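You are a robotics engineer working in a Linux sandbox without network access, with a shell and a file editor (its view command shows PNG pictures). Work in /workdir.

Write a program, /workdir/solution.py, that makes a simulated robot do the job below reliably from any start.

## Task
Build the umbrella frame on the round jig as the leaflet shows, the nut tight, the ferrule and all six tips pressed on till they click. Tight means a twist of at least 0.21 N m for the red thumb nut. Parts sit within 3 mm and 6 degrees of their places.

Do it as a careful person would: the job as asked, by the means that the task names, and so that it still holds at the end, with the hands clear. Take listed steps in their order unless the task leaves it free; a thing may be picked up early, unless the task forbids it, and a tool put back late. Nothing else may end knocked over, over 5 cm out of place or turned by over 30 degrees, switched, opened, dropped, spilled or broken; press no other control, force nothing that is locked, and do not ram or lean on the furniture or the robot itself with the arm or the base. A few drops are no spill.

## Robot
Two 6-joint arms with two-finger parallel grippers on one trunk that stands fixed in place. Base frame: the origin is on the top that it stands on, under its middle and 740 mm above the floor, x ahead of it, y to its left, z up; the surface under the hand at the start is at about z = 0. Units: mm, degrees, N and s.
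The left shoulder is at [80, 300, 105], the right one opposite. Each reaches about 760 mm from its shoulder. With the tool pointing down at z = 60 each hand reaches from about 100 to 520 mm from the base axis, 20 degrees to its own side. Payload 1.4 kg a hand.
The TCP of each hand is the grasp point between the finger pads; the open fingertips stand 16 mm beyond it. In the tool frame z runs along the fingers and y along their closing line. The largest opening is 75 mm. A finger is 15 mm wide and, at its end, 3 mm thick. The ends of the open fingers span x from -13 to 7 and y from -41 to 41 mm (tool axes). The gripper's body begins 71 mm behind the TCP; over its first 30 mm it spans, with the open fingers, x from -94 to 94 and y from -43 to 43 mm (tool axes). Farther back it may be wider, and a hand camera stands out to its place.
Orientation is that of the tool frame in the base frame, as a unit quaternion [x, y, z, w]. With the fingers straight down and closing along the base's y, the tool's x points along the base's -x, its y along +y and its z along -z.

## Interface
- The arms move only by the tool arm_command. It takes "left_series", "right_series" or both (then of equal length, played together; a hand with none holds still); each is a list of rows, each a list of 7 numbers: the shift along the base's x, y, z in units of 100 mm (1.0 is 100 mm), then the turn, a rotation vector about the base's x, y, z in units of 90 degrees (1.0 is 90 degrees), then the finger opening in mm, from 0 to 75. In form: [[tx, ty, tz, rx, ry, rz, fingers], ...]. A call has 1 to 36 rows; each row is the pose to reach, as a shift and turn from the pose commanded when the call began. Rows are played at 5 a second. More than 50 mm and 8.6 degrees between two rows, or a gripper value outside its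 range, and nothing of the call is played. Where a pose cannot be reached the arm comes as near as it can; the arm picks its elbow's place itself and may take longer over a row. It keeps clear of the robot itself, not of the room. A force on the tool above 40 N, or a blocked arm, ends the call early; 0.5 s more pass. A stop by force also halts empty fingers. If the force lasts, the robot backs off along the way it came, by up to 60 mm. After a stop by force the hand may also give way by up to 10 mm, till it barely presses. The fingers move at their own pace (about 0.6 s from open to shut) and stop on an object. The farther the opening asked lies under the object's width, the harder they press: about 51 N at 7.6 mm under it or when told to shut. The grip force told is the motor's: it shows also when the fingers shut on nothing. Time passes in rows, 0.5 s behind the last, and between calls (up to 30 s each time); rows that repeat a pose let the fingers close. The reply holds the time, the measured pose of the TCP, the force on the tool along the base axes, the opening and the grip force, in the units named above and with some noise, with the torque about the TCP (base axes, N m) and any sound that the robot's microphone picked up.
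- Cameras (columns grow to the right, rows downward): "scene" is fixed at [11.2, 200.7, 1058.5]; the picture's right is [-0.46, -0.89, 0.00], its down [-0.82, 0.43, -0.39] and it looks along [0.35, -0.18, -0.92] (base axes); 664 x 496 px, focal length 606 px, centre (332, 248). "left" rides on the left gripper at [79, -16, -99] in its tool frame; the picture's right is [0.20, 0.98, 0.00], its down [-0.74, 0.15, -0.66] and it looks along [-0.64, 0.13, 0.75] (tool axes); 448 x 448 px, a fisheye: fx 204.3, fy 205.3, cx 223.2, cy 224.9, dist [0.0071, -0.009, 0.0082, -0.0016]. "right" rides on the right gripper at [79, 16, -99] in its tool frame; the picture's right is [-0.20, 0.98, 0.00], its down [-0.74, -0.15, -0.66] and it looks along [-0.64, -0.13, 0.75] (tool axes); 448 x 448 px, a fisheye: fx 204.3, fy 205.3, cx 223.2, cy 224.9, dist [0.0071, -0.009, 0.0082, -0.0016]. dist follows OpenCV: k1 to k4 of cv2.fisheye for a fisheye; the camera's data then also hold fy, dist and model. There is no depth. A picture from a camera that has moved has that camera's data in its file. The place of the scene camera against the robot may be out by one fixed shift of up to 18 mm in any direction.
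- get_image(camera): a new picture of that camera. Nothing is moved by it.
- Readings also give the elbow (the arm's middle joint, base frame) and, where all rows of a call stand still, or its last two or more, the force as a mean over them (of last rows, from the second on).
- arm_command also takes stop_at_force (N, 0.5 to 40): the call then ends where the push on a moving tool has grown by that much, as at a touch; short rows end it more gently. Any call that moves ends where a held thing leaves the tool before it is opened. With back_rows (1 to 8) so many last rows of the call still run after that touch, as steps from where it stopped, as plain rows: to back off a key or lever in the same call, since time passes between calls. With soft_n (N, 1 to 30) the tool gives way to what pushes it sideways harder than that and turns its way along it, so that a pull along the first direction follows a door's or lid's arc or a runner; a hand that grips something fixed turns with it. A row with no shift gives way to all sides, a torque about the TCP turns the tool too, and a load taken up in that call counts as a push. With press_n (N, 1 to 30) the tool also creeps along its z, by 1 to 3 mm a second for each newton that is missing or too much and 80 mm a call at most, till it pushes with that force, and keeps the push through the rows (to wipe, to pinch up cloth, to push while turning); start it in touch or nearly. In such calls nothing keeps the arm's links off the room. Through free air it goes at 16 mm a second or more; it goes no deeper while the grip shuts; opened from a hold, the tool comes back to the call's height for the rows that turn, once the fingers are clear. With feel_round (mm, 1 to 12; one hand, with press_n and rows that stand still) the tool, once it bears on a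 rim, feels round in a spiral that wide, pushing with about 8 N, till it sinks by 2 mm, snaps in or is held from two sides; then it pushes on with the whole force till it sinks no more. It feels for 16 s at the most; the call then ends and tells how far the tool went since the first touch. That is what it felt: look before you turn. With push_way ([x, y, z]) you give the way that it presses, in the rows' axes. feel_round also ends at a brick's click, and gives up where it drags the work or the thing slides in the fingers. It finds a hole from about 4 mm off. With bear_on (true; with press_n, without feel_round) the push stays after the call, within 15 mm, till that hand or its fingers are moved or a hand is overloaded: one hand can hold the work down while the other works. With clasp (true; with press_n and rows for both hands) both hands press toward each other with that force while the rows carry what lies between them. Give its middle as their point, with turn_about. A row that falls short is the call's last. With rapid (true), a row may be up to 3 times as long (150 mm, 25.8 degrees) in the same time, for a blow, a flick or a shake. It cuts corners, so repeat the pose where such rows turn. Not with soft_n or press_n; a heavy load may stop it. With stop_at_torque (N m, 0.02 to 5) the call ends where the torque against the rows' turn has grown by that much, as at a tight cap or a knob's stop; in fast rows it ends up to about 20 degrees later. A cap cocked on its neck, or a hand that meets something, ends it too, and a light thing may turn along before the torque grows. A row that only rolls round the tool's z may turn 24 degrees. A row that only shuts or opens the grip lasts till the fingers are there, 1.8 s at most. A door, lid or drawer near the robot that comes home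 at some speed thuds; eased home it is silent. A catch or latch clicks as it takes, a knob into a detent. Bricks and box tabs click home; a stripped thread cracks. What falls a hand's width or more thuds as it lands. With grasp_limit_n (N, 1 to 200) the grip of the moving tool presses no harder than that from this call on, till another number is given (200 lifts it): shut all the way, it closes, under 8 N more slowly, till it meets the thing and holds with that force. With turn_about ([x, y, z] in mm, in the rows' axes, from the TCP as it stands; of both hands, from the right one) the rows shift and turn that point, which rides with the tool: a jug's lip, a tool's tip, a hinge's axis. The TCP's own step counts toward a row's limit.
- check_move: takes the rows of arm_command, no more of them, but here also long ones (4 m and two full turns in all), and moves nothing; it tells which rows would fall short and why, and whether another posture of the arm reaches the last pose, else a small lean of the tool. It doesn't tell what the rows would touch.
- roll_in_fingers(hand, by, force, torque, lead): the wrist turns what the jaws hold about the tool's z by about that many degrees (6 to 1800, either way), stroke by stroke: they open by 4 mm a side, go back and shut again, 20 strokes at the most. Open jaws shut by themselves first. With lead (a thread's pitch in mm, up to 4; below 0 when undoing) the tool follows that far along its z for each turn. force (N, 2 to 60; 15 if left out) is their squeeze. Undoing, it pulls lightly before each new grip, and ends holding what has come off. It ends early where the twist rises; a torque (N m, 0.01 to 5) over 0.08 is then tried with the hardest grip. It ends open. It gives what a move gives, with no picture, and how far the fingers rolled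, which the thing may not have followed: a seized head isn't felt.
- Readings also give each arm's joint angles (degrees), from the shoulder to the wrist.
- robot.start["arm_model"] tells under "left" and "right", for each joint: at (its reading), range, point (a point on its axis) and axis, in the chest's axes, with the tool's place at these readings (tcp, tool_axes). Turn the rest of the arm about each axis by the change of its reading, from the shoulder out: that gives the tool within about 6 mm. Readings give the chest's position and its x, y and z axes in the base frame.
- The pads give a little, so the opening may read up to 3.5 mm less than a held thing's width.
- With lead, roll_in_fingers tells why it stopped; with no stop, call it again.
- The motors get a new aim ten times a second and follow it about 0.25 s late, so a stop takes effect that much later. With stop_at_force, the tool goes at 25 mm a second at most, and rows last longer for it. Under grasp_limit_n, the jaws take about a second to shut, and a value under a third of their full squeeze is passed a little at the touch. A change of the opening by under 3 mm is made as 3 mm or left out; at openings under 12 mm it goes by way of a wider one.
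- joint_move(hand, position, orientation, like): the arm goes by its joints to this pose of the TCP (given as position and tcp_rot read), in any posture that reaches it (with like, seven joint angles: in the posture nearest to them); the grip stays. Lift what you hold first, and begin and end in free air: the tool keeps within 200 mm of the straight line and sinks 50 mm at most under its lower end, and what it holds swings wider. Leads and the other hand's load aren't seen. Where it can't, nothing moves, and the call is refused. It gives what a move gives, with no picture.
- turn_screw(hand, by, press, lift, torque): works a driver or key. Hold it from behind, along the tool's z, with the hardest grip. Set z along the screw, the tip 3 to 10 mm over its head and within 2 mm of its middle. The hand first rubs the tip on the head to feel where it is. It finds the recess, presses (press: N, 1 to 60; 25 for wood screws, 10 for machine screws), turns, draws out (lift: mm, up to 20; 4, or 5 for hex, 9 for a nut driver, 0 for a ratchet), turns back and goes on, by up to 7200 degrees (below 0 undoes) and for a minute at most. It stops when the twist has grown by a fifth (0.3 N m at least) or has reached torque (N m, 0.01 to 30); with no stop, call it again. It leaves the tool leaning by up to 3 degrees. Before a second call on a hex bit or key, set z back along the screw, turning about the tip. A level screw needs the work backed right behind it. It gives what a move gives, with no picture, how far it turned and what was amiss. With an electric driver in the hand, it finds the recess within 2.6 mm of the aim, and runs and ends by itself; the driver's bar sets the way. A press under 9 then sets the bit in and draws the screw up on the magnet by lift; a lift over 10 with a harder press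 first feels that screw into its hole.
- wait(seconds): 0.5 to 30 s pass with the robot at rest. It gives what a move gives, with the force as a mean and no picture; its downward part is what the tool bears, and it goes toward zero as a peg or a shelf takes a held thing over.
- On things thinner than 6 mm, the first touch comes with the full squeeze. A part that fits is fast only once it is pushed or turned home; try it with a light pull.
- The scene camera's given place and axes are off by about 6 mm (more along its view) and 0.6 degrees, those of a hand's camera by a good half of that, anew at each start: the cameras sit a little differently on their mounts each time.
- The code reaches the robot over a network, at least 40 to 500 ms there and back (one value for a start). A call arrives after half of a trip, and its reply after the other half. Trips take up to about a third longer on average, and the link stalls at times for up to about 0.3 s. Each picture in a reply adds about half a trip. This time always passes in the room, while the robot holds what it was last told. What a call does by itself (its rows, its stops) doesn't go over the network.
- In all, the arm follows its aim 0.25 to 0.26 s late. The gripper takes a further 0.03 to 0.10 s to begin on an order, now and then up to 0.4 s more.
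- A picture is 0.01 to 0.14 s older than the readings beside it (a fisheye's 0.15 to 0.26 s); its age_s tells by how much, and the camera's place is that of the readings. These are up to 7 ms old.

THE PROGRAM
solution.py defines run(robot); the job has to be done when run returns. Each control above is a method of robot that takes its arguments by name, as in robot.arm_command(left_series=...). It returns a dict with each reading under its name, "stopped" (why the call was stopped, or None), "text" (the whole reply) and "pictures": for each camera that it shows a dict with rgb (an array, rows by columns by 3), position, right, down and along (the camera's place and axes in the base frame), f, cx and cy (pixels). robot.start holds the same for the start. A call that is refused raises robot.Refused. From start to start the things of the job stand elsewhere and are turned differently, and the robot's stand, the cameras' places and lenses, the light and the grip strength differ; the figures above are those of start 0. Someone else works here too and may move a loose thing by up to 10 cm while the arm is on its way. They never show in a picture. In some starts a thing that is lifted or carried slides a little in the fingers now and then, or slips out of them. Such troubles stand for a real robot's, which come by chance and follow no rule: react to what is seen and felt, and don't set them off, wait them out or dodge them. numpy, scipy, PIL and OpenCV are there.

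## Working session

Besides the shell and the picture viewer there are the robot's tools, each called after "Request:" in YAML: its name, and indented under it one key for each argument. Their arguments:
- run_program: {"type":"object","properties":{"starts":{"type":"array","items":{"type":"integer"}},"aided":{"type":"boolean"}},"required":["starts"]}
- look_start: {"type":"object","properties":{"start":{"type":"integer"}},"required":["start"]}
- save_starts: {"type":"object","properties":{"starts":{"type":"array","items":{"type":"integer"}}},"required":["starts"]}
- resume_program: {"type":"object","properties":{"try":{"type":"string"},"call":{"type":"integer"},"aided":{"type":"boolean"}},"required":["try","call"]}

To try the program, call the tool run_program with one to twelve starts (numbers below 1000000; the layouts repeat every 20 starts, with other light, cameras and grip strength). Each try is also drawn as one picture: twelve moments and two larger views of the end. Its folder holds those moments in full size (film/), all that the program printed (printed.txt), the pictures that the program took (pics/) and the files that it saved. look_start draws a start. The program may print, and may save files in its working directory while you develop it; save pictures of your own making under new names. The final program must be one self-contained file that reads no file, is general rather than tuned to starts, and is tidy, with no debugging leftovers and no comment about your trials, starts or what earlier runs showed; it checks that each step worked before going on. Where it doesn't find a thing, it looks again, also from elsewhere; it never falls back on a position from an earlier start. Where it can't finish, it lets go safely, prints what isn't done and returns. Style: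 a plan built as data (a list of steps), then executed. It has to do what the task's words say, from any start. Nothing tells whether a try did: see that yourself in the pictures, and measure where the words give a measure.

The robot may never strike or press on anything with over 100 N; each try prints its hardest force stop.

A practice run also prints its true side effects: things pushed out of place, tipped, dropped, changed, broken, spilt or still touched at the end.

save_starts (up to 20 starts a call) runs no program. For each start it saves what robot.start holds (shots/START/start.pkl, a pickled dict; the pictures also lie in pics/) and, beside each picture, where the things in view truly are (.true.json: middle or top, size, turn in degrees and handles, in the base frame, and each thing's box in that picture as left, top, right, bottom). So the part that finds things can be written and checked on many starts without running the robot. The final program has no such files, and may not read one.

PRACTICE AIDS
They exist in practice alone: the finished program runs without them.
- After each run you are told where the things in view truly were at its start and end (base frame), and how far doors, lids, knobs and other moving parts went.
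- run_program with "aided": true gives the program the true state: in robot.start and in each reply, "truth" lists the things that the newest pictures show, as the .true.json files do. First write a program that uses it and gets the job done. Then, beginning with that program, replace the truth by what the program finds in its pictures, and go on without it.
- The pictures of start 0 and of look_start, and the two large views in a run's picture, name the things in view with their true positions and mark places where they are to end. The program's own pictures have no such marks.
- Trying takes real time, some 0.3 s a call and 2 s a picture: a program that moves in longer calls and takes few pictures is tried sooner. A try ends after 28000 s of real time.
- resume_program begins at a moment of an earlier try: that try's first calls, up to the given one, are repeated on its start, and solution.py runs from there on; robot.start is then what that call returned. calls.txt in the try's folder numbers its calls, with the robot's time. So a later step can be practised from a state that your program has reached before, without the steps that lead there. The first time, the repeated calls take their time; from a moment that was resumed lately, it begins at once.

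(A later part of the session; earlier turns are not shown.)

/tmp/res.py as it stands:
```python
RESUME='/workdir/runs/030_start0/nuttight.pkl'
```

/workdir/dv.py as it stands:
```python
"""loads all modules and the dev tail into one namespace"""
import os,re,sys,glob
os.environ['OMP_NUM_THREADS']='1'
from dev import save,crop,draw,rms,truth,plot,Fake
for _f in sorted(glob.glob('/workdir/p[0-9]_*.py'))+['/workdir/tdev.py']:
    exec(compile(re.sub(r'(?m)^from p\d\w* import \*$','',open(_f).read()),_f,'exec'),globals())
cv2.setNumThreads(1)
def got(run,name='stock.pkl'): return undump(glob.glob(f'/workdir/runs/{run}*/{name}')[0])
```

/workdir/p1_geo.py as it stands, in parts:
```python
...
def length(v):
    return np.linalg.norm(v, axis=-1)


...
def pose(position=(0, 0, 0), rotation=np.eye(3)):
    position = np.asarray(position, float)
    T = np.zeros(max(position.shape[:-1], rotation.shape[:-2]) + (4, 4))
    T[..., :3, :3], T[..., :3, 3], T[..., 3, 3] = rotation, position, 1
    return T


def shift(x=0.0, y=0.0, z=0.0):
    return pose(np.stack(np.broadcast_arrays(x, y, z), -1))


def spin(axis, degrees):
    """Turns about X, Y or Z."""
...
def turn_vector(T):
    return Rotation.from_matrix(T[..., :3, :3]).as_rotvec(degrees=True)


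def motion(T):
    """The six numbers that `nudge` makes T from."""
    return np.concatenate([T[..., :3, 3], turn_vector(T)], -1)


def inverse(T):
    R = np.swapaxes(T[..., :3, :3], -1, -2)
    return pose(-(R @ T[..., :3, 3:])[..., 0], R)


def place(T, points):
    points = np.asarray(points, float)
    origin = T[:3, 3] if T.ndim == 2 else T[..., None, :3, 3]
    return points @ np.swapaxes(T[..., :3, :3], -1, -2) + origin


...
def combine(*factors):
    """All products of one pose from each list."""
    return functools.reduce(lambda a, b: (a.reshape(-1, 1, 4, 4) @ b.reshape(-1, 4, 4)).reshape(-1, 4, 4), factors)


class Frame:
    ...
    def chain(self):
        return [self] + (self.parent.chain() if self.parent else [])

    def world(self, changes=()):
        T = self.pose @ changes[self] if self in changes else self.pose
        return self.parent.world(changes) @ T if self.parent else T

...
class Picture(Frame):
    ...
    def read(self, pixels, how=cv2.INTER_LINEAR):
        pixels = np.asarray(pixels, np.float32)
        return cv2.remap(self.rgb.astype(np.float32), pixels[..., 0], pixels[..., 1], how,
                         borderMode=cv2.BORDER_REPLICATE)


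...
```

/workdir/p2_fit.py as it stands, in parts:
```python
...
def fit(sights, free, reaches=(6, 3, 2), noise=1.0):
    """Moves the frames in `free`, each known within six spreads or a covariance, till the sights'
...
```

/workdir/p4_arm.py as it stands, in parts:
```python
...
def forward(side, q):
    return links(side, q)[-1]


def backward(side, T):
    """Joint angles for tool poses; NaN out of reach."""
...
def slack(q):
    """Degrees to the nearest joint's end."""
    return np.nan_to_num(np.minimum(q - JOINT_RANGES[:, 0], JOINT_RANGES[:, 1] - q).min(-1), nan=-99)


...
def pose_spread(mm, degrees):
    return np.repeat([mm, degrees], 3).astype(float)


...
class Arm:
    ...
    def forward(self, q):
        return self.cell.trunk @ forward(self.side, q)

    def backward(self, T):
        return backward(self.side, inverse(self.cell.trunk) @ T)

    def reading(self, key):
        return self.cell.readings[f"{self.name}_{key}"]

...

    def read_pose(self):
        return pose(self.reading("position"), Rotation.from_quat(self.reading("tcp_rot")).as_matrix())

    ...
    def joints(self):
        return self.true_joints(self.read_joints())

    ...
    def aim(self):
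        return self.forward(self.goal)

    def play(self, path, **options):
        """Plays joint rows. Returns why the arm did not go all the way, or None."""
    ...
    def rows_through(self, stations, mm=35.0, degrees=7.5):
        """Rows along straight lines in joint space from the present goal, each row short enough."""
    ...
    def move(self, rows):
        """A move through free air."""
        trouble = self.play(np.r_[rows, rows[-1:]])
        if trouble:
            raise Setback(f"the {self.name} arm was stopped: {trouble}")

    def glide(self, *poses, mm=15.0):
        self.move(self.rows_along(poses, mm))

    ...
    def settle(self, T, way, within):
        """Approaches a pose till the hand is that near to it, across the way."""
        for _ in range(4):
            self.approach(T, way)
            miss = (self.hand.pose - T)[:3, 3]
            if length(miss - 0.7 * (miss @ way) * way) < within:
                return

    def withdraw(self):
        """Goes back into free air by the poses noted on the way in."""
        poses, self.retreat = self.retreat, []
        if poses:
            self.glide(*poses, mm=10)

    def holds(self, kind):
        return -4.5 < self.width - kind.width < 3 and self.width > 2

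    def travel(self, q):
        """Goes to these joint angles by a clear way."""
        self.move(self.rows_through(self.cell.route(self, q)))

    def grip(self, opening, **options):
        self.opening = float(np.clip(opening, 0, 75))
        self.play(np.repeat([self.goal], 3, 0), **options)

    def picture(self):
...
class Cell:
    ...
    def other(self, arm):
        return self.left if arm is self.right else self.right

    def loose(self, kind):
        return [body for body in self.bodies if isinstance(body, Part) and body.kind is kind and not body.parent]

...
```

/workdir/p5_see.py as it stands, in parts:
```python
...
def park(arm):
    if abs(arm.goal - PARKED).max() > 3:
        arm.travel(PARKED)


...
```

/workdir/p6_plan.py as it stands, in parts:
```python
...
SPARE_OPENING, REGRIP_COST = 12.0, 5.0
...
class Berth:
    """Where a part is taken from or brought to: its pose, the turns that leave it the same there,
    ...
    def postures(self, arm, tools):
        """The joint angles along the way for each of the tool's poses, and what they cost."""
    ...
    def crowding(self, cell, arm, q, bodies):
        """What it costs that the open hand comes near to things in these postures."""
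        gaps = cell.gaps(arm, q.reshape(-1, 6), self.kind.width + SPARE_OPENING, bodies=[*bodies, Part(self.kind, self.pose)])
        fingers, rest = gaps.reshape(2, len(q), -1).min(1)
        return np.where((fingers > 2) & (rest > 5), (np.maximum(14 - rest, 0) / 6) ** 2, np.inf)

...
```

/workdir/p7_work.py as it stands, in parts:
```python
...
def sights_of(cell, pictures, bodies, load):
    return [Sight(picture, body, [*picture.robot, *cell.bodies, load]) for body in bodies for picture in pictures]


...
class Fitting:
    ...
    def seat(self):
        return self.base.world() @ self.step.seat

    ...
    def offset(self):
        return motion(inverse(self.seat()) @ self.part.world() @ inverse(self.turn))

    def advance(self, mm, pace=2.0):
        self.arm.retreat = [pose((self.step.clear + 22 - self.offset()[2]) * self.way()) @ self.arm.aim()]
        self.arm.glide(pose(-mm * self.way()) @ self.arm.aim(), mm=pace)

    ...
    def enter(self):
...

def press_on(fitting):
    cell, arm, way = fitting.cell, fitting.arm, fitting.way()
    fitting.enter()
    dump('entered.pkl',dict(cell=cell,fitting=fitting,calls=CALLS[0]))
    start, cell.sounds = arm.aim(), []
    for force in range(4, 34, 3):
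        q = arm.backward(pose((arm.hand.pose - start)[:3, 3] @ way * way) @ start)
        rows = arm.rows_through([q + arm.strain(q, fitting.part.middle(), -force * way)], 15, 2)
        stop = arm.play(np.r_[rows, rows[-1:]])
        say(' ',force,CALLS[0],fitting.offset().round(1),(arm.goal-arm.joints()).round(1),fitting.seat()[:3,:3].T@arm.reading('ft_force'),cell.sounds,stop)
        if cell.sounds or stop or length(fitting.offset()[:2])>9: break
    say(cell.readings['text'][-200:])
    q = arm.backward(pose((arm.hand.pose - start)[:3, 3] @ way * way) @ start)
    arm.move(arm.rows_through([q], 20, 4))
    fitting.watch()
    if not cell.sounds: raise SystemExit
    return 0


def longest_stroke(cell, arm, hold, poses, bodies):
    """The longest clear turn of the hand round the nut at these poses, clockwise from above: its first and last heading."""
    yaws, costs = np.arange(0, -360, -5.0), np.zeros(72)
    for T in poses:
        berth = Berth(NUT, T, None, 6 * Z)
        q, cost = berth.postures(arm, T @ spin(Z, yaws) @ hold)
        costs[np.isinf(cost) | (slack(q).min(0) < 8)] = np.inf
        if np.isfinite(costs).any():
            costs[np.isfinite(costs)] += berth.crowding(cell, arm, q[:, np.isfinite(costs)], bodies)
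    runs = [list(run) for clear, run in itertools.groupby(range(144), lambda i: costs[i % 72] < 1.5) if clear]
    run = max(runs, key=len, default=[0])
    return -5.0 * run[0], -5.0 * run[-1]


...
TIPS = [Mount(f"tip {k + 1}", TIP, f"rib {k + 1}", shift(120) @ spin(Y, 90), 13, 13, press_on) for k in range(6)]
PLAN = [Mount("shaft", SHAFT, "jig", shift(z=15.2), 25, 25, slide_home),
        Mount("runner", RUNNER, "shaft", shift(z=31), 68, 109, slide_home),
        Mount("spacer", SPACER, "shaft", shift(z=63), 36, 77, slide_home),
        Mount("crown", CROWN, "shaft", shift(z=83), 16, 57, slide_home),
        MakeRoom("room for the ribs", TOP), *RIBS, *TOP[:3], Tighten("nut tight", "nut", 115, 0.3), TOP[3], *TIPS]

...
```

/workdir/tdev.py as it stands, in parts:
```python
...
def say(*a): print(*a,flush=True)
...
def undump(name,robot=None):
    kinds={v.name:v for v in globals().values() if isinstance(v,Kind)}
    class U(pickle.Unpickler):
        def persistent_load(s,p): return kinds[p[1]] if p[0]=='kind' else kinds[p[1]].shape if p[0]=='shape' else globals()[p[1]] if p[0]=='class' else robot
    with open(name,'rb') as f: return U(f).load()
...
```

```bash
cd /workdir; python3 - <<'E'
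def sub(f,a,b,n=1):
    s=open(f).read(); assert s.count(a)>=1,(f,a); open(f,'w').write(s.replace(a,b) if n==0 else s.replace(a,b,n))
sub('p4_arm.py','''    def read_pose(self):''','''    def strength(self, q, point, way):
        """The greatest push along the way that the arm can give in these postures."""
        forces = np.arange(2, 37.0, 2)
        strain = forces[:, None] * self.strain(q, point, way)[..., None, :]
        lag = self.forward(q[..., None, :] + strain) - self.forward(q[..., None, :])
        fine = (abs(strain).max(-1) < 13.5) & (length(lag[..., :3, 3]) < 95) & (slack(q[..., None, :] + strain) > 2)
        return 2.0 * np.cumprod(fine, -1).sum(-1)

    def read_pose(self):''')
s=open('p7_work.py').read()
a=s.index('def press_on('); b=s.index('def longest_stroke(')
s=s[:a]+'''def set_on(fitting):
    fitting.enter()
    fitting.advance(fitting.offset()[2])
    say('  on',fitting.offset().round(1),fitting.arm.reading('ft_force'))
    return 2.5


def push(cell, arm, point, way):
    """Pushes the gripped part along the way, harder and harder. Tells whether it clicked."""
    start, cell.sounds = arm.aim(), []

    def unstrained():
        return arm.backward(pose(np.clip((arm.hand.pose - start)[:3, 3] @ way, 0, 6) * way) @ start)

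    for force in np.arange(4, arm.strength(arm.goal, point, way) + 1, 2):
        rows = arm.rows_through([unstrained() + arm.strain(unstrained(), point, force * way)], 15, 2)
        stop = arm.play(np.r_[rows, rows[-1:]])
        d=(arm.hand.pose-start)[:3,3]; F=np.array(arm.reading('ft_force'))
        say(' ',force,CALLS[0],'%.1f %.1f %.1f'%(d@way,length(d-d@way*way),length(turn_vector(inverse(start)@arm.hand.pose))),(arm.goal-arm.joints()).round(0),'F %.1f %.1f'%(-F@way,length(F-F@way*way)),cell.sounds,stop or '')
        if cell.sounds or stop:
            break
    arm.move(arm.rows_through([arm.backward(start)], 20, 4))
    return bool(cell.sounds)


class Press(collections.namedtuple("Press", "name part")):
    """Grips a part that has been set on, in the arm's stiffest posture, and presses it home till it clicks."""

    def run(self, cell, done):
        part, options = done[self.part], []
        T, kind, bodies = part.world(), part.kind, [body for body in cell.bodies if body is not part]
        point, way = place(T, kind.holds[0]), T[:3, 2]
        berth = Berth(kind, T, None, 26 * way)
        tools = combine(T @ pose(kind.holds[0]), kind.turns, spin(Y, np.arange(60, 301, 7.5)) @ shift(1, 0, -10))
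        for arm in cell.arms:
            q, cost = berth.postures(arm, tools)
            index = np.flatnonzero(np.isfinite(cost))
            if len(index):
                strength = arm.strength(q[0, index], point, -way)
                cost = cost[index] + berth.crowding(cell, arm, q[:, index], bodies) - strength
                options.append((cost.min(), arm, tools[index[cost.argmin()]],strength[cost.argmin()]))
        cost, arm, tool,s = min(options, key=lambda option: option[0])
        say('press',self.part,arm.name,'%.1f'%cost,s,arm.backward(tool).round())
        if DRY: return
        park(cell.other(arm))
        arm.opening = kind.width + SPARE_OPENING
        arm.travel(arm.backward(pose(berth.way) @ tool))
        arm.retreat = [arm.aim()]
        sights = sights_of(cell, [arm.picture()], part.chain(), part)
        fit(sights, {part: (2, 2, 1.5, 1, 1, 0.01), cell.jig: pose_spread(2, 0.4)}, (7, 4, 2, 1.5), 0.5)
        say('  seen',[round(s.match,2) for s in sights],motion(inverse(T)@part.world()).round(1))
        tool = pose((part.world() - T)[:3, 3]) @ tool
        arm.settle(pose(12 * way) @ tool, way, 1.2)
        arm.glide(tool, mm=3)
        arm.grip(0)
        say('  grip',arm.width,motion(inverse(tool)@arm.hand.pose).round(1))
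        clicked = push(cell, arm, place(part.world(), kind.holds[0]), -way)
        arm.grip(kind.width + SPARE_OPENING)
        arm.withdraw()
        part.pose = part.expected = part.expected @ shift(z=-2.5)
DRY=False


'''+s[b:]
s=s.replace('press_on','set_on').replace("TOP[3], *TIPS]","TOP[3], Press('ferrule home','ferrule'), *[s for t in TIPS for s in (t,Press(t.name+' home',t.name))]]")
open('p7_work.py','w').write(s)
E
cat > q9.py <<'E'
from dv import *
st=undump('/workdir/runs/030_start0/nuttight.pkl'); cell,done=st['cell'],st['done']; globals()['DRY']=True
for step in PLAN:
    if step.name in done: continue
    t=time.time()
    if isinstance(step,Mount):
        part=cell.loose(step.kind)[0]; part.parent=done[step.base]; part.pose=step.seat@shift(z=2.5); done[step.name]=part
    else: step.run(cell,done); print('%.1fs'%(time.time()-t))
E
python3 q9.py
```

```text
press ferrule right -32.5 36.0 [40. 24. 67. 76. 88. -5.]Traceback (most recent call last):
  File "/workdir/p4_arm.py", line 301, in call
    reply = getattr(self.robot, control)(**arguments)
            ~~~~~~~^^^^^^^^^^^^^^^^^^^^^
AttributeError: 'NoneType' object has no attribute 'arm_command'

During handling of the above exception, another exception occurred:

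Traceback (most recent call last):
  File "/workdir/q9.py", line 8, in <module>
    else: step.run(cell,done); print('%.1fs'%(time.time()-t))
          ~~~~~~~~^^^^^^^^^^^
  File "/workdir/p7_work.py", line 271, in run
    arm.travel(arm.backward(pose(berth.way) @ tool))
    ~~~~~~~~~~^^^^^^^^^^^^^^^^^^^^^^^^^^^^^^^^^^^^^^
  File "/workdir/p4_arm.py", line 239, in travel
    self.move(self.rows_through(self.cell.route(self, q)))
    ~~~~~~~~~^^^^^^^^^^^^^^^^^^^^^^^^^^^^^^^^^^^^^^^^^^^^^
  File "/workdir/p4_arm.py", line 200, in move
    trouble = self.play(np.r_[rows, rows[-1:]])
  File "/workdir/p4_arm.py", line 161, in play
    reply = self.cell.call("arm_command", **{f"{self.name}_series": rows.tolist()}, **options)
  File "/workdir/tdev.py", line 24, in _counted
    r=_call(self,control,**a)
  File "/workdir/p4_arm.py", line 302, in call
    except self.robot.Refused as refusal:
           ^^^^^^^^^^^^^^^^^^
AttributeError: 'NoneType' object has no attribute 'Refused'
```

```bash
cd /workdir; ls; wc -l p*.py t*.py; cat build.sh rb.sh
```

```text
build.sh
c1.pkl
c1.py
c2.py
d1.py
d2.py
dev.py
dv.py
ex.py
f1.py
f2.py
g1.py
g2.py
g3.py
g4.py
k1.py
k2.py
k3.py
kin.py
l1.py
l2.py
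l3.py
m1.py
m2.py
montage.py
old
p1_geo.py
p2_fit.py
p3_models.py
p4_arm.py
p5_see.py
p6_plan.py
p7_work.py
pics
q1.py
q2.py
q3.py
q4.py
q5.py
q6.py
q7.py
q8.py
q9.py
rb.sh
runs
s1.py
shots
show.py
sim.py
solution.py
start0
t2.py
t3.py
t4.py
t5.py
t6.py
t7.py
t8.py
tdev.py
tlog.py
v
v1.py
v2.py
v3.py
   355 p1_geo.py
   127 p2_fit.py
   160 p3_models.py
   384 p4_arm.py
   389 p5_see.py
   117 p6_plan.py
   424 p7_work.py
     7 t2.py
    19 t3.py
    17 t4.py
    21 t5.py
     9 t6.py
    17 t7.py
    22 t8.py
    49 tdev.py
    11 tlog.py
  2128 total
#!/bin/bash
# usage: [ALARM=s] build.sh file... ; concatenates into solution.py, dropping local imports; adds a watchdog unless ALARM=0
cat "$@" | ALARM=${ALARM:-900} python3 -c "
import sys,re,os
out=[];skip=False
for l in sys.stdin:
    if l.startswith(\"if __name__\"): skip=True; continue
    if skip and (l.startswith(' ') or not l.strip()): continue
    skip=False
    if re.match(r'from (kin|ex|p\d\w*) import',l): continue
    out.append(l)
a=int(os.environ['ALARM'])
if a: out.append('''

import signal as _signal
def _late(*a): raise SystemExit('watchdog')
_signal.signal(_signal.SIGALRM,_late); _signal.alarm(%d)
'''%a)
open('/workdir/solution.py','w').write(''.join(out))"
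#!/bin/bash
# rb.sh tail.py state.pkl : dev build for resuming
echo "RESUME='$(ls /workdir/runs/$2)'" > /tmp/res.py
ALARM=${ALARM:-900} ./build.sh p[0-9]_*.py tdev.py /tmp/res.py $1 && python3 -c "import solution"
```

```bash
cd /workdir; cat p7_work.py
```

```text
from p6_plan import *


# ---------------------------------------------------------------- taking and setting down

IN_HAND = (1.0, 0.3, 1.5, 0.5, 2.0, 0.5)
PLAY = {SHAFT: (0.2, 0.2, 0.2, 0.3, 0.3, 1.5), CROWN: (0.2, 0.2, 0.3, 0.3, 0.3, 1.5), RIB: (0.4, 0.4, 0.3, 0.5, 0.2, 1.5)}


def take(cell, part, carry):
    arm, kind = carry.arm, part.kind
    park(cell.other(arm))
    way, hold = pose(Berth.on_top(part).way), carry.take_turn @ carry.hold
    arm.opening, cell.focus = kind.width + SPARE_OPENING, part.middle()
    arm.travel(arm.backward(way @ part.pose @ hold))
    before = part.pose
    match = fit_on_top(part, arm.picture(), cell.bodies, (3, 3, 2, 0.3, 0.3, 3))
    say('take',kind.name,arm.name,CALLS[0],'match %.2f'%match,motion(inverse(before)@part.pose).round(1))
    if match < 0.5:
        raise Setback(f"the {kind.name} is not where it was seen")
    arm.retreat = [shift(z=8) @ way @ part.pose @ hold]
    arm.settle(shift(z=9) @ part.pose @ hold, Z, 1.2)
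    arm.glide(part.pose @ hold, mm=3)
    miss = inverse(arm.hand.pose) @ part.pose @ hold
    arm.grip(0)
    say('  miss',motion(miss).round(1),'width',arm.width,'F',arm.reading('ft_force'))
    if not arm.holds(kind):
        arm.grip(kind.width + SPARE_OPENING)
        raise Setback(f"the grip on the {kind.name} failed")
    cell.bodies.remove(part)
    arm.load, part.parent = part, arm.hand
    arm.carry = carry._replace(berth=Berth(kind, part.pose, None, way[:3, 3]), put_turn=carry.take_turn)
    part.pose = part.expected = shift(miss[0, 3], 0, miss[2, 3]) @ inverse(carry.hold)
    arm.withdraw()


def let_go(cell, arm, T, base):
    """Leaves the held part at pose T in the base's frame and draws the hand back."""
    part = arm.load
    arm.grip(part.kind.width + SPARE_OPENING)
    arm.load, part.parent, part.pose, part.expected = None, base, T, T
    cell.bodies.append(part)
    arm.withdraw()


FALLS = np.arange(0, 23, 2)
SLIDES = [shift(z=FALLS), combine(shift([-6, -3, 3, 6]), shift(z=np.arange(-6, 16, 3))),
          combine(shift(z=[0, 4, 8]), spin(Y, [-30, -20, -12, -6, 6, 12, 20, 30]))]


def pivot_in_hand(arm, slide=np.eye(4)):
    """Hangs the held part, as last known, from a frame between the pads whose z is the way that it would slide."""
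    up = arm.hand.pose[2]
    pads = shift(z=10) @ spin(Y, np.degrees(np.arctan2(-up[0], -up[2])))
    arm.load.parent, arm.load.pose = Frame(pads @ slide, arm.hand), inverse(pads) @ arm.load.expected
    return arm.load.parent


def sights_of(cell, pictures, bodies, load):
    return [Sight(picture, body, [*picture.robot, *cell.bodies, load]) for body in bodies for picture in pictures]


def joint_match(sights):
    return np.average([sight.match for sight in sights], weights=[len(sight.points) + 1 for sight in sights])


def find_in_hand(cell, arm, pictures):
    """Checks whether the held part has slid in the fingers, and notes where it is now."""
    part, tries = arm.load, []
    for slides in SLIDES:
        for slide in slides:
            pivot = pivot_in_hand(arm, slide)
            sights, pads = sights_of(cell, pictures, [part], part), pivot.pose @ inverse(slide)
            fit(sights, {pivot: IN_HAND}, (4, 3, 2), 0.5)
            moved = length(motion(inverse(pads) @ pivot.pose) * [2, 1, 1, 0.5, 0.5, 0.5])
            tries.append((joint_match(sights) - 0.004 * moved, moved, pivot.pose @ part.pose))
        match, moved, T = max(tries, key=lambda entry: entry[0])
        if match > 0.72:
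            break
    if moved > 2 and match > max(tries[0][0] + 0.05, 0.5):
        say('  SLID',motion(shift(z=-10)@T@inverse(part.expected)@shift(z=10)).round(1),'%.2f %.2f'%(tries[0][0],match))
        part.expected = T


def watch(cell, arm, base=None, witness=None):
    """Measures the held part and the work that it goes on, by the hand's own camera and by the witness's."""
    part, work = arm.load, base.chain() if base else []
    pictures = [eye.picture() for eye in (arm, witness) if eye]
    free = {picture.parent: pose_spread(3, 0.7) for picture in pictures[1:]}
    if work:
        for body in work[:-1]:
            body.pose = body.expected
        free[cell.jig] = pose_spread(2, 0.4)
        fit(sights_of(cell, pictures, work, part), free, (7, 4, 2))
    find_in_hand(cell, arm, pictures)
    free.update({pivot_in_hand(arm): IN_HAND, **{body: PLAY[body.kind] for body in work[:-1]}})
    sights = sights_of(cell, pictures, [part, *work], part)
    fit(sights, free, (4, 3, 2, 1.5), 0.5)
    part.hang(arm.hand)
    for p in pictures: p.scene=[(b.shape,b.world()) for b in [part,*work]+[b for b in cell.bodies if b not in work]]; p.n=1+len(work)
    if joint_match(sights[:len(pictures)]) < 0.45:
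        raise Setback(f"the {part.kind.name} does not show in the hand")
    return [sight.match for sight in sights]


def set_down(cell, carry):
    """Sets the held part on the table."""
    arm, berth, part = carry.arm, carry.berth, carry.arm.load
    goal = berth.pose @ carry.put_turn
    arm.travel(arm.backward(pose(berth.way) @ goal @ inverse(part.pose)))
    watch(cell, arm)
    arm.retreat = [pose(berth.way + 8 * Z) @ goal @ inverse(part.pose)]
    arm.settle(shift(z=9) @ goal @ inverse(part.pose), Z, 1.5)
    arm.glide(shift(z=-1) @ goal @ inverse(part.pose), mm=3)
    say('  set down',motion(inverse(goal)@part.world()).round(1),arm.reading('ft_force'))
    let_go(cell, arm, goal, None)


# ---------------------------------------------------------------- mounting

class Fitting:
    """A held part on its way into its seat. Distances count outward from the seat, along its z."""

    def __init__(self, cell, carry, base, step):
        self.cell, self.arm, self.part, self.turn = cell, carry.arm, carry.arm.load, carry.put_turn
        self.base, self.step, self.witness = base, step, None

    def seat(self):
        return self.base.world() @ self.step.seat

    def way(self):
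        return self.seat()[:3, 2]

    def tool(self, distance, aside=(0, 0)):
        return self.seat() @ shift(*aside, distance) @ self.turn @ inverse(self.part.pose)

    def offset(self):
        return motion(inverse(self.seat()) @ self.part.world() @ inverse(self.turn))

    def advance(self, mm, pace=2.0):
        self.arm.retreat = [pose((self.step.clear + 22 - self.offset()[2]) * self.way()) @ self.arm.aim()]
        self.arm.glide(pose(-mm * self.way()) @ self.arm.aim(), mm=pace)

    def watch(self):
        matches = watch(self.cell, self.arm, self.base, self.witness)
        say('  watch',CALLS[0],' '.join('%d'%(m*100) for m in matches),(self.offset()-[0,0,self.step.mouth,0,0,0]).round(1),'inhand',motion(self.part.pose@inverse(self.part.expected))[[0,1,2,4]].round(1),true_note(self))

    def post_witness(self):
        """Brings the other hand's camera to where it best adds to what the hand's own camera will show."""
        cell, arm, step = self.cell, self.arm, self.step
        other = cell.other(arm)
        arm.claims = [arm.backward(self.tool(distance)) for distance in (step.mouth, 0)]
        hand = Body(arm.hand.shape, self.tool(step.mouth + 4))
        part = Part(self.part.kind, hand.pose @ self.part.pose)

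        def information(eye, tool):
            blockers = [hand, Body(eye.hand.shape, tool), *cell.bodies, *(arm.limbs() if eye is other else ())]
            return Sight(eye.lens.copy(tool @ eye.mount, None), part, blockers).information()

        known = information(arm, hand.pose) + np.eye(3)
        postures = clear_ones(cell, other, side_views(other, place(self.seat(), step.mouth * Z)), 12)
        doubts = [(np.trace(np.linalg.inv(known + information(other, other.forward(q)))), k, q)
                  for k, q in enumerate(itertools.islice(postures, 80))]
        arm.claims = []
        if doubts:
            say('  witness',len(doubts),'%.2f -> %.2f'%(np.trace(np.linalg.inv(known))**.5,min(doubts)[0]**.5),min(doubts)[1],min(doubts)[2].round(),((other.forward(min(doubts)[2])@other.mount)[:3,3]-place(self.seat(),step.mouth*Z)).round())
            other.travel(min(doubts)[2])
            self.witness = other

    def line_up(self, aside=(0, 0)):
        for _ in range(3):
            self.arm.settle(self.tool(self.step.mouth + 4, aside), self.way(), 1.5)
            self.watch()
            miss = length(self.offset()[:2] - aside)
            if miss < 2:
                break
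        if miss > 0.7:
            self.arm.settle(self.tool(self.step.mouth + 4, aside), self.way(), 0.7)

    def come_near(self):
        arm, step = self.arm, self.step
        arm.travel(arm.backward(self.tool(step.clear + 22)))
        self.post_witness()
        arm.retreat = [arm.aim()]
        arm.approach(self.tool(step.clear + 14), self.way())
        say('  first tilt %.0f'%angle_between(arm.aim()[:3,2],-Z),arm.goal.round())
        self.watch()
        if step.clear > step.mouth:
            arm.approach(self.tool(step.clear + 5), self.way())
            self.advance(step.clear - step.mouth - 8, 6)

    def enter(self):
        for aside in [(0, 0)] * 2 + [(1, 0), (-1, 0), (0, 1), (0, -1)]:
            self.line_up(aside)
            self.advance(self.offset()[2] - self.step.mouth + 8)
            say('  enter',(self.offset()-[0,0,self.step.mouth,0,0,0]).round(1),self.arm.reading('ft_force'),self.cell.sounds)
            self.watch()
            if self.offset()[2] < self.step.mouth - 4:
                return
        raise Setback(f"the {self.part.kind.name} does not go on")


def slide_home(fitting):
    fitting.enter()
    for _ in range(3):
        fitting.advance(fitting.offset()[2] + 1.5, 4)
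        say('  home',fitting.offset().round(1),fitting.arm.reading('ft_force'),fitting.cell.sounds)
        if fitting.offset()[2] < 1.5:
            return 0
    raise Setback(f"the {fitting.part.kind.name} does not slide home")


def set_on_thread(fitting):
    fitting.enter()
    for _ in range(4):
        before = fitting.offset()[2]
        fitting.advance(4)
        say('  nut',fitting.offset().round(1),fitting.arm.reading('ft_force'),fitting.cell.sounds)
        if before - fitting.offset()[2] < 1.5:
            break
    fitting.watch()
    return fitting.offset()[2]


def set_on(fitting):
    fitting.enter()
    fitting.advance(fitting.offset()[2])
    say('  on',fitting.offset().round(1),fitting.arm.reading('ft_force'))
    return 2.5


def push(cell, arm, point, way):
    """Pushes the gripped part along the way, harder and harder. Tells whether it clicked."""
    start, cell.sounds = arm.aim(), []

    def unstrained():
        return arm.backward(pose(np.clip((arm.hand.pose - start)[:3, 3] @ way, 0, 6) * way) @ start)

    for force in np.arange(4, arm.strength(arm.goal, point, way) + 1, 2):
        rows = arm.rows_through([unstrained() + arm.strain(unstrained(), point, force * way)], 15, 2)
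        stop = arm.play(np.r_[rows, rows[-1:]])
        d=(arm.hand.pose-start)[:3,3]; F=np.array(arm.reading('ft_force'))
        say(' ',force,CALLS[0],'%.1f %.1f %.1f'%(d@way,length(d-d@way*way),length(turn_vector(inverse(start)@arm.hand.pose))),(arm.goal-arm.joints()).round(0),'F %.1f %.1f'%(-F@way,length(F-F@way*way)),cell.sounds,stop or '')
        if cell.sounds or stop:
            break
    arm.move(arm.rows_through([arm.backward(start)], 20, 4))
    return bool(cell.sounds)


class Press(collections.namedtuple("Press", "name part")):
    """Grips a part that has been set on, in the arm's stiffest posture, and presses it home till it clicks."""

    def run(self, cell, done):
        part, options = done[self.part], []
        T, kind, bodies = part.world(), part.kind, [body for body in cell.bodies if body is not part]
        point, way = place(T, kind.holds[0]), T[:3, 2]
        berth = Berth(kind, T, None, 26 * way)
        tools = combine(T @ pose(kind.holds[0]), kind.turns, spin(Y, np.arange(60, 301, 7.5)) @ shift(1, 0, -10))
        for arm in cell.arms:
            q, cost = berth.postures(arm, tools)
            index = np.flatnonzero(np.isfinite(cost))
            if len(index):
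                strength = arm.strength(q[0, index], point, -way)
                cost = cost[index] + berth.crowding(cell, arm, q[:, index], bodies) - strength
                options.append((cost.min(), arm, tools[index[cost.argmin()]],strength[cost.argmin()]))
        cost, arm, tool,s = min(options, key=lambda option: option[0])
        say('press',self.part,arm.name,'%.1f'%cost,s,arm.backward(tool).round())
        if DRY: return
        park(cell.other(arm))
        arm.opening = kind.width + SPARE_OPENING
        arm.travel(arm.backward(pose(berth.way) @ tool))
        arm.retreat = [arm.aim()]
        sights = sights_of(cell, [arm.picture()], part.chain(), part)
        fit(sights, {part: (2, 2, 1.5, 1, 1, 0.01), cell.jig: pose_spread(2, 0.4)}, (7, 4, 2, 1.5), 0.5)
        say('  seen',[round(s.match,2) for s in sights],motion(inverse(T)@part.world()).round(1))
        tool = pose((part.world() - T)[:3, 3]) @ tool
        arm.settle(pose(12 * way) @ tool, way, 1.2)
        arm.glide(tool, mm=3)
        arm.grip(0)
        say('  grip',arm.width,motion(inverse(tool)@arm.hand.pose).round(1))
        clicked = push(cell, arm, place(part.world(), kind.holds[0]), -way)
        arm.grip(kind.width + SPARE_OPENING)
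        arm.withdraw()
        part.pose = part.expected = part.expected @ shift(z=-2.5)
DRY=False


def longest_stroke(cell, arm, hold, poses, bodies):
    """The longest clear turn of the hand round the nut at these poses, clockwise from above: its first and last heading."""
    yaws, costs = np.arange(0, -360, -5.0), np.zeros(72)
    for T in poses:
        berth = Berth(NUT, T, None, 6 * Z)
        q, cost = berth.postures(arm, T @ spin(Z, yaws) @ hold)
        costs[np.isinf(cost) | (slack(q).min(0) < 8)] = np.inf
        if np.isfinite(costs).any():
            costs[np.isfinite(costs)] += berth.crowding(cell, arm, q[:, np.isfinite(costs)], bodies)
    runs = [list(run) for clear, run in itertools.groupby(range(144), lambda i: costs[i % 72] < 1.5) if clear]
    run = max(runs, key=len, default=[0])
    return -5.0 * run[0], -5.0 * run[-1]


def nut_height(cell, arm, nut):
    """Measures how high the nut is on the shaft."""
    sights = sights_of(cell, [arm.picture()], nut.chain(), nut)
    nut.parent.pose = nut.parent.expected
    fit(sights, {nut: (0.2, 0.2, 2, 0.3, 0.3, 0.01), nut.parent: PLAY[SHAFT], cell.jig: pose_spread(2, 0.4)}, (6, 4, 2, 1.5), 0.5)
    if sights[0].match < 0.45:
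        raise Setback("the nut does not show on the shaft")
    nut.pose = nut.expected = shift(z=nut.pose[2, 3])
    return nut.pose[2, 3]


class Tighten(collections.namedtuple("Tighten", "name nut height torque")):
    """Turns the nut down, stroke by stroke, till it is at that height on the shaft and twice resists with that torque."""

    def run(self, cell, done):
        nut, options = done[self.nut], []
        bodies, low = [body for body in cell.bodies if body is not nut], nut.parent.world() @ shift(z=self.height)
        for arm, tilt in itertools.product(cell.arms, range(0, 49, 6)):
            hold = pose(NUT.holds[0]) @ pinch(tilt, 5.5)
            first, last = longest_stroke(cell, arm, hold, [nut.world(), low], bodies)
            options.append((first - last - tilt / 2, arm, hold, first, last))
        _, arm, hold, first, last = max(options, key=lambda option: option[0])
        say('  strokes',arm.name,first,last,angle_between(hold[:3,2],-Z))
        if first - last < 30:
            raise Setback("there is no room to turn the nut")

        def tool(yaw):
            return nut.world() @ spin(Z, yaw) @ hold

        def arc(start, end, step):
            return arm.backward(tool(np.linspace(start, end, int(abs(end - start) / step) + 2)[1:]))

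        park(cell.other(arm))
        arm.opening, stops = NUT.width + SPARE_OPENING, 0
        arm.travel(arm.backward(shift(z=40) @ tool(first)))
        nut_height(cell, arm, nut)
        arm.retreat = [shift(z=40) @ tool(first)]
        arm.settle(shift(z=12) @ tool(first), Z, 1.2)
        arm.glide(tool(first), mm=3)
        for _ in range(int(5000 / (first - last))):
            gap = nut_height(cell, arm, nut) - self.height
            arm.grip(0)
            if not arm.holds(NUT):
                raise Setback("the grip on the nut failed")
            stop = arm.play(arc(first, last, 3 if gap < 1 else 7)[:36], stop_at_torque=self.torque)
            say('  stroke',CALLS[0],'gap %.2f'%gap,arm.reading('moment'),arm.reading('ft_force'),stop and stop[:18],cell.sounds)
            stops = stops + 1 if stop and "torque" in stop and gap < 1 else 0
            arm.grip(NUT.width + SPARE_OPENING)
            arm.retreat = [shift(z=40) @ arm.aim()]
            if stops == 2:
                return arm.withdraw()
            arm.move(arc(first - (first + 20 - heading((inverse(nut.world()) @ arm.aim() @ inverse(hold))[:, 0])) % 360 + 20, first, 7.5))
            arm.retreat = [shift(z=40) @ arm.aim()]
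        raise Setback("the nut does not get tight")


class Mount(collections.namedtuple("Mount", "name kind base seat mouth clear finish")):
    """Mounts a part at `seat` in the frame of an earlier one. It meets its counterpart at the distance
    `mouth` from the seat, and is free of it at the distance `clear`."""

    def berth(self, done):
        seat = done[self.base].world() @ self.seat
        return Berth(self.kind, seat, self.kind.turns, (self.clear + 22) * seat[:3, 2])

    def run(self, cell, done):
        berth = self.berth(done)
        part = min(cell.loose(self.kind), key=lambda part: plan_carry(cell, part, berth, stages=False).cost)
        carry = plan_carry(cell, part, berth)
        if np.isfinite(carry.cost) and carry.berth is not berth:
            take(cell, part, carry)
            set_down(cell, carry)
            carry = plan_carry(cell, part, berth, stages=False)
        if not np.isfinite(carry.cost):
            raise Setback(f"no grip serves for the {self.name}")
        take(cell, part, carry)
        fitting = Fitting(cell, carry, done[self.base], self)
        fitting.come_near()
        gap = self.finish(fitting)
        let_go(cell, carry.arm, self.seat @ shift(z=gap), done[self.base])
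        return part


class MakeRoom(collections.namedtuple("MakeRoom", "name later")):
    """Moves the parts of later steps away from where the ribs would bar the hand from them."""

    def run(self, cell, done):
        ribs = [Part(RIB, step.seat, done[step.base]) for step in RIBS]
        for step in self.later:
            part, berth = cell.loose(step.kind)[0], step.berth(done)
            cell.bodies += ribs
            barred = plan_carry(cell, part, berth).cost > 16
            del cell.bodies[-len(ribs):]
            if barred:
                carry = plan_carry(cell, part, berth, direct=False)
                if np.isfinite(carry.cost):
                    take(cell, part, carry)
                    set_down(cell, carry)


RIBS = [Mount(f"rib {k + 1}", RIB, "crown", spin(Z, 60 * k) @ shift(15.5, 0, 11), 9, 9, slide_home) for k in range(6)]
TOP = [Mount("cover", COVER, "shaft", shift(z=99), 41, 41, slide_home),
       Mount("washer", WASHER, "shaft", shift(z=107), 33, 33, slide_home),
       Mount("nut", NUT, "shaft", shift(z=115), 25, 25, set_on_thread),
       Mount("ferrule", FERRULE, "shaft", shift(z=128), 12, 12, set_on)]
TIPS = [Mount(f"tip {k + 1}", TIP, f"rib {k + 1}", shift(120) @ spin(Y, 90), 13, 13, set_on) for k in range(6)]
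PLAN = [Mount("shaft", SHAFT, "jig", shift(z=15.2), 25, 25, slide_home),
        Mount("runner", RUNNER, "shaft", shift(z=31), 68, 109, slide_home),
        Mount("spacer", SPACER, "shaft", shift(z=63), 36, 77, slide_home),
        Mount("crown", CROWN, "shaft", shift(z=83), 16, 57, slide_home),
        MakeRoom("room for the ribs", TOP), *RIBS, *TOP[:3], Tighten("nut tight", "nut", 115, 0.3), TOP[3], Press('ferrule home','ferrule'), *[s for t in TIPS for s in (t,Press(t.name+' home',t.name))]]


def recover(cell):
    """Brings the hands back into free air, empty, and finds what has gone astray."""
    for arm in cell.arms:
        if arm.load and not arm.holds(arm.load.kind):
            arm.opening, arm.load, cell.focus = arm.load.kind.width + SPARE_OPENING, None, arm.hand.pose[:3, 3] * [1, 1, 0]
        arm.withdraw()
    for arm in cell.arms:
        if arm.load:
            park(cell.other(arm))
            set_down(cell, arm.carry)
    look_again(cell, cell.focus)
```

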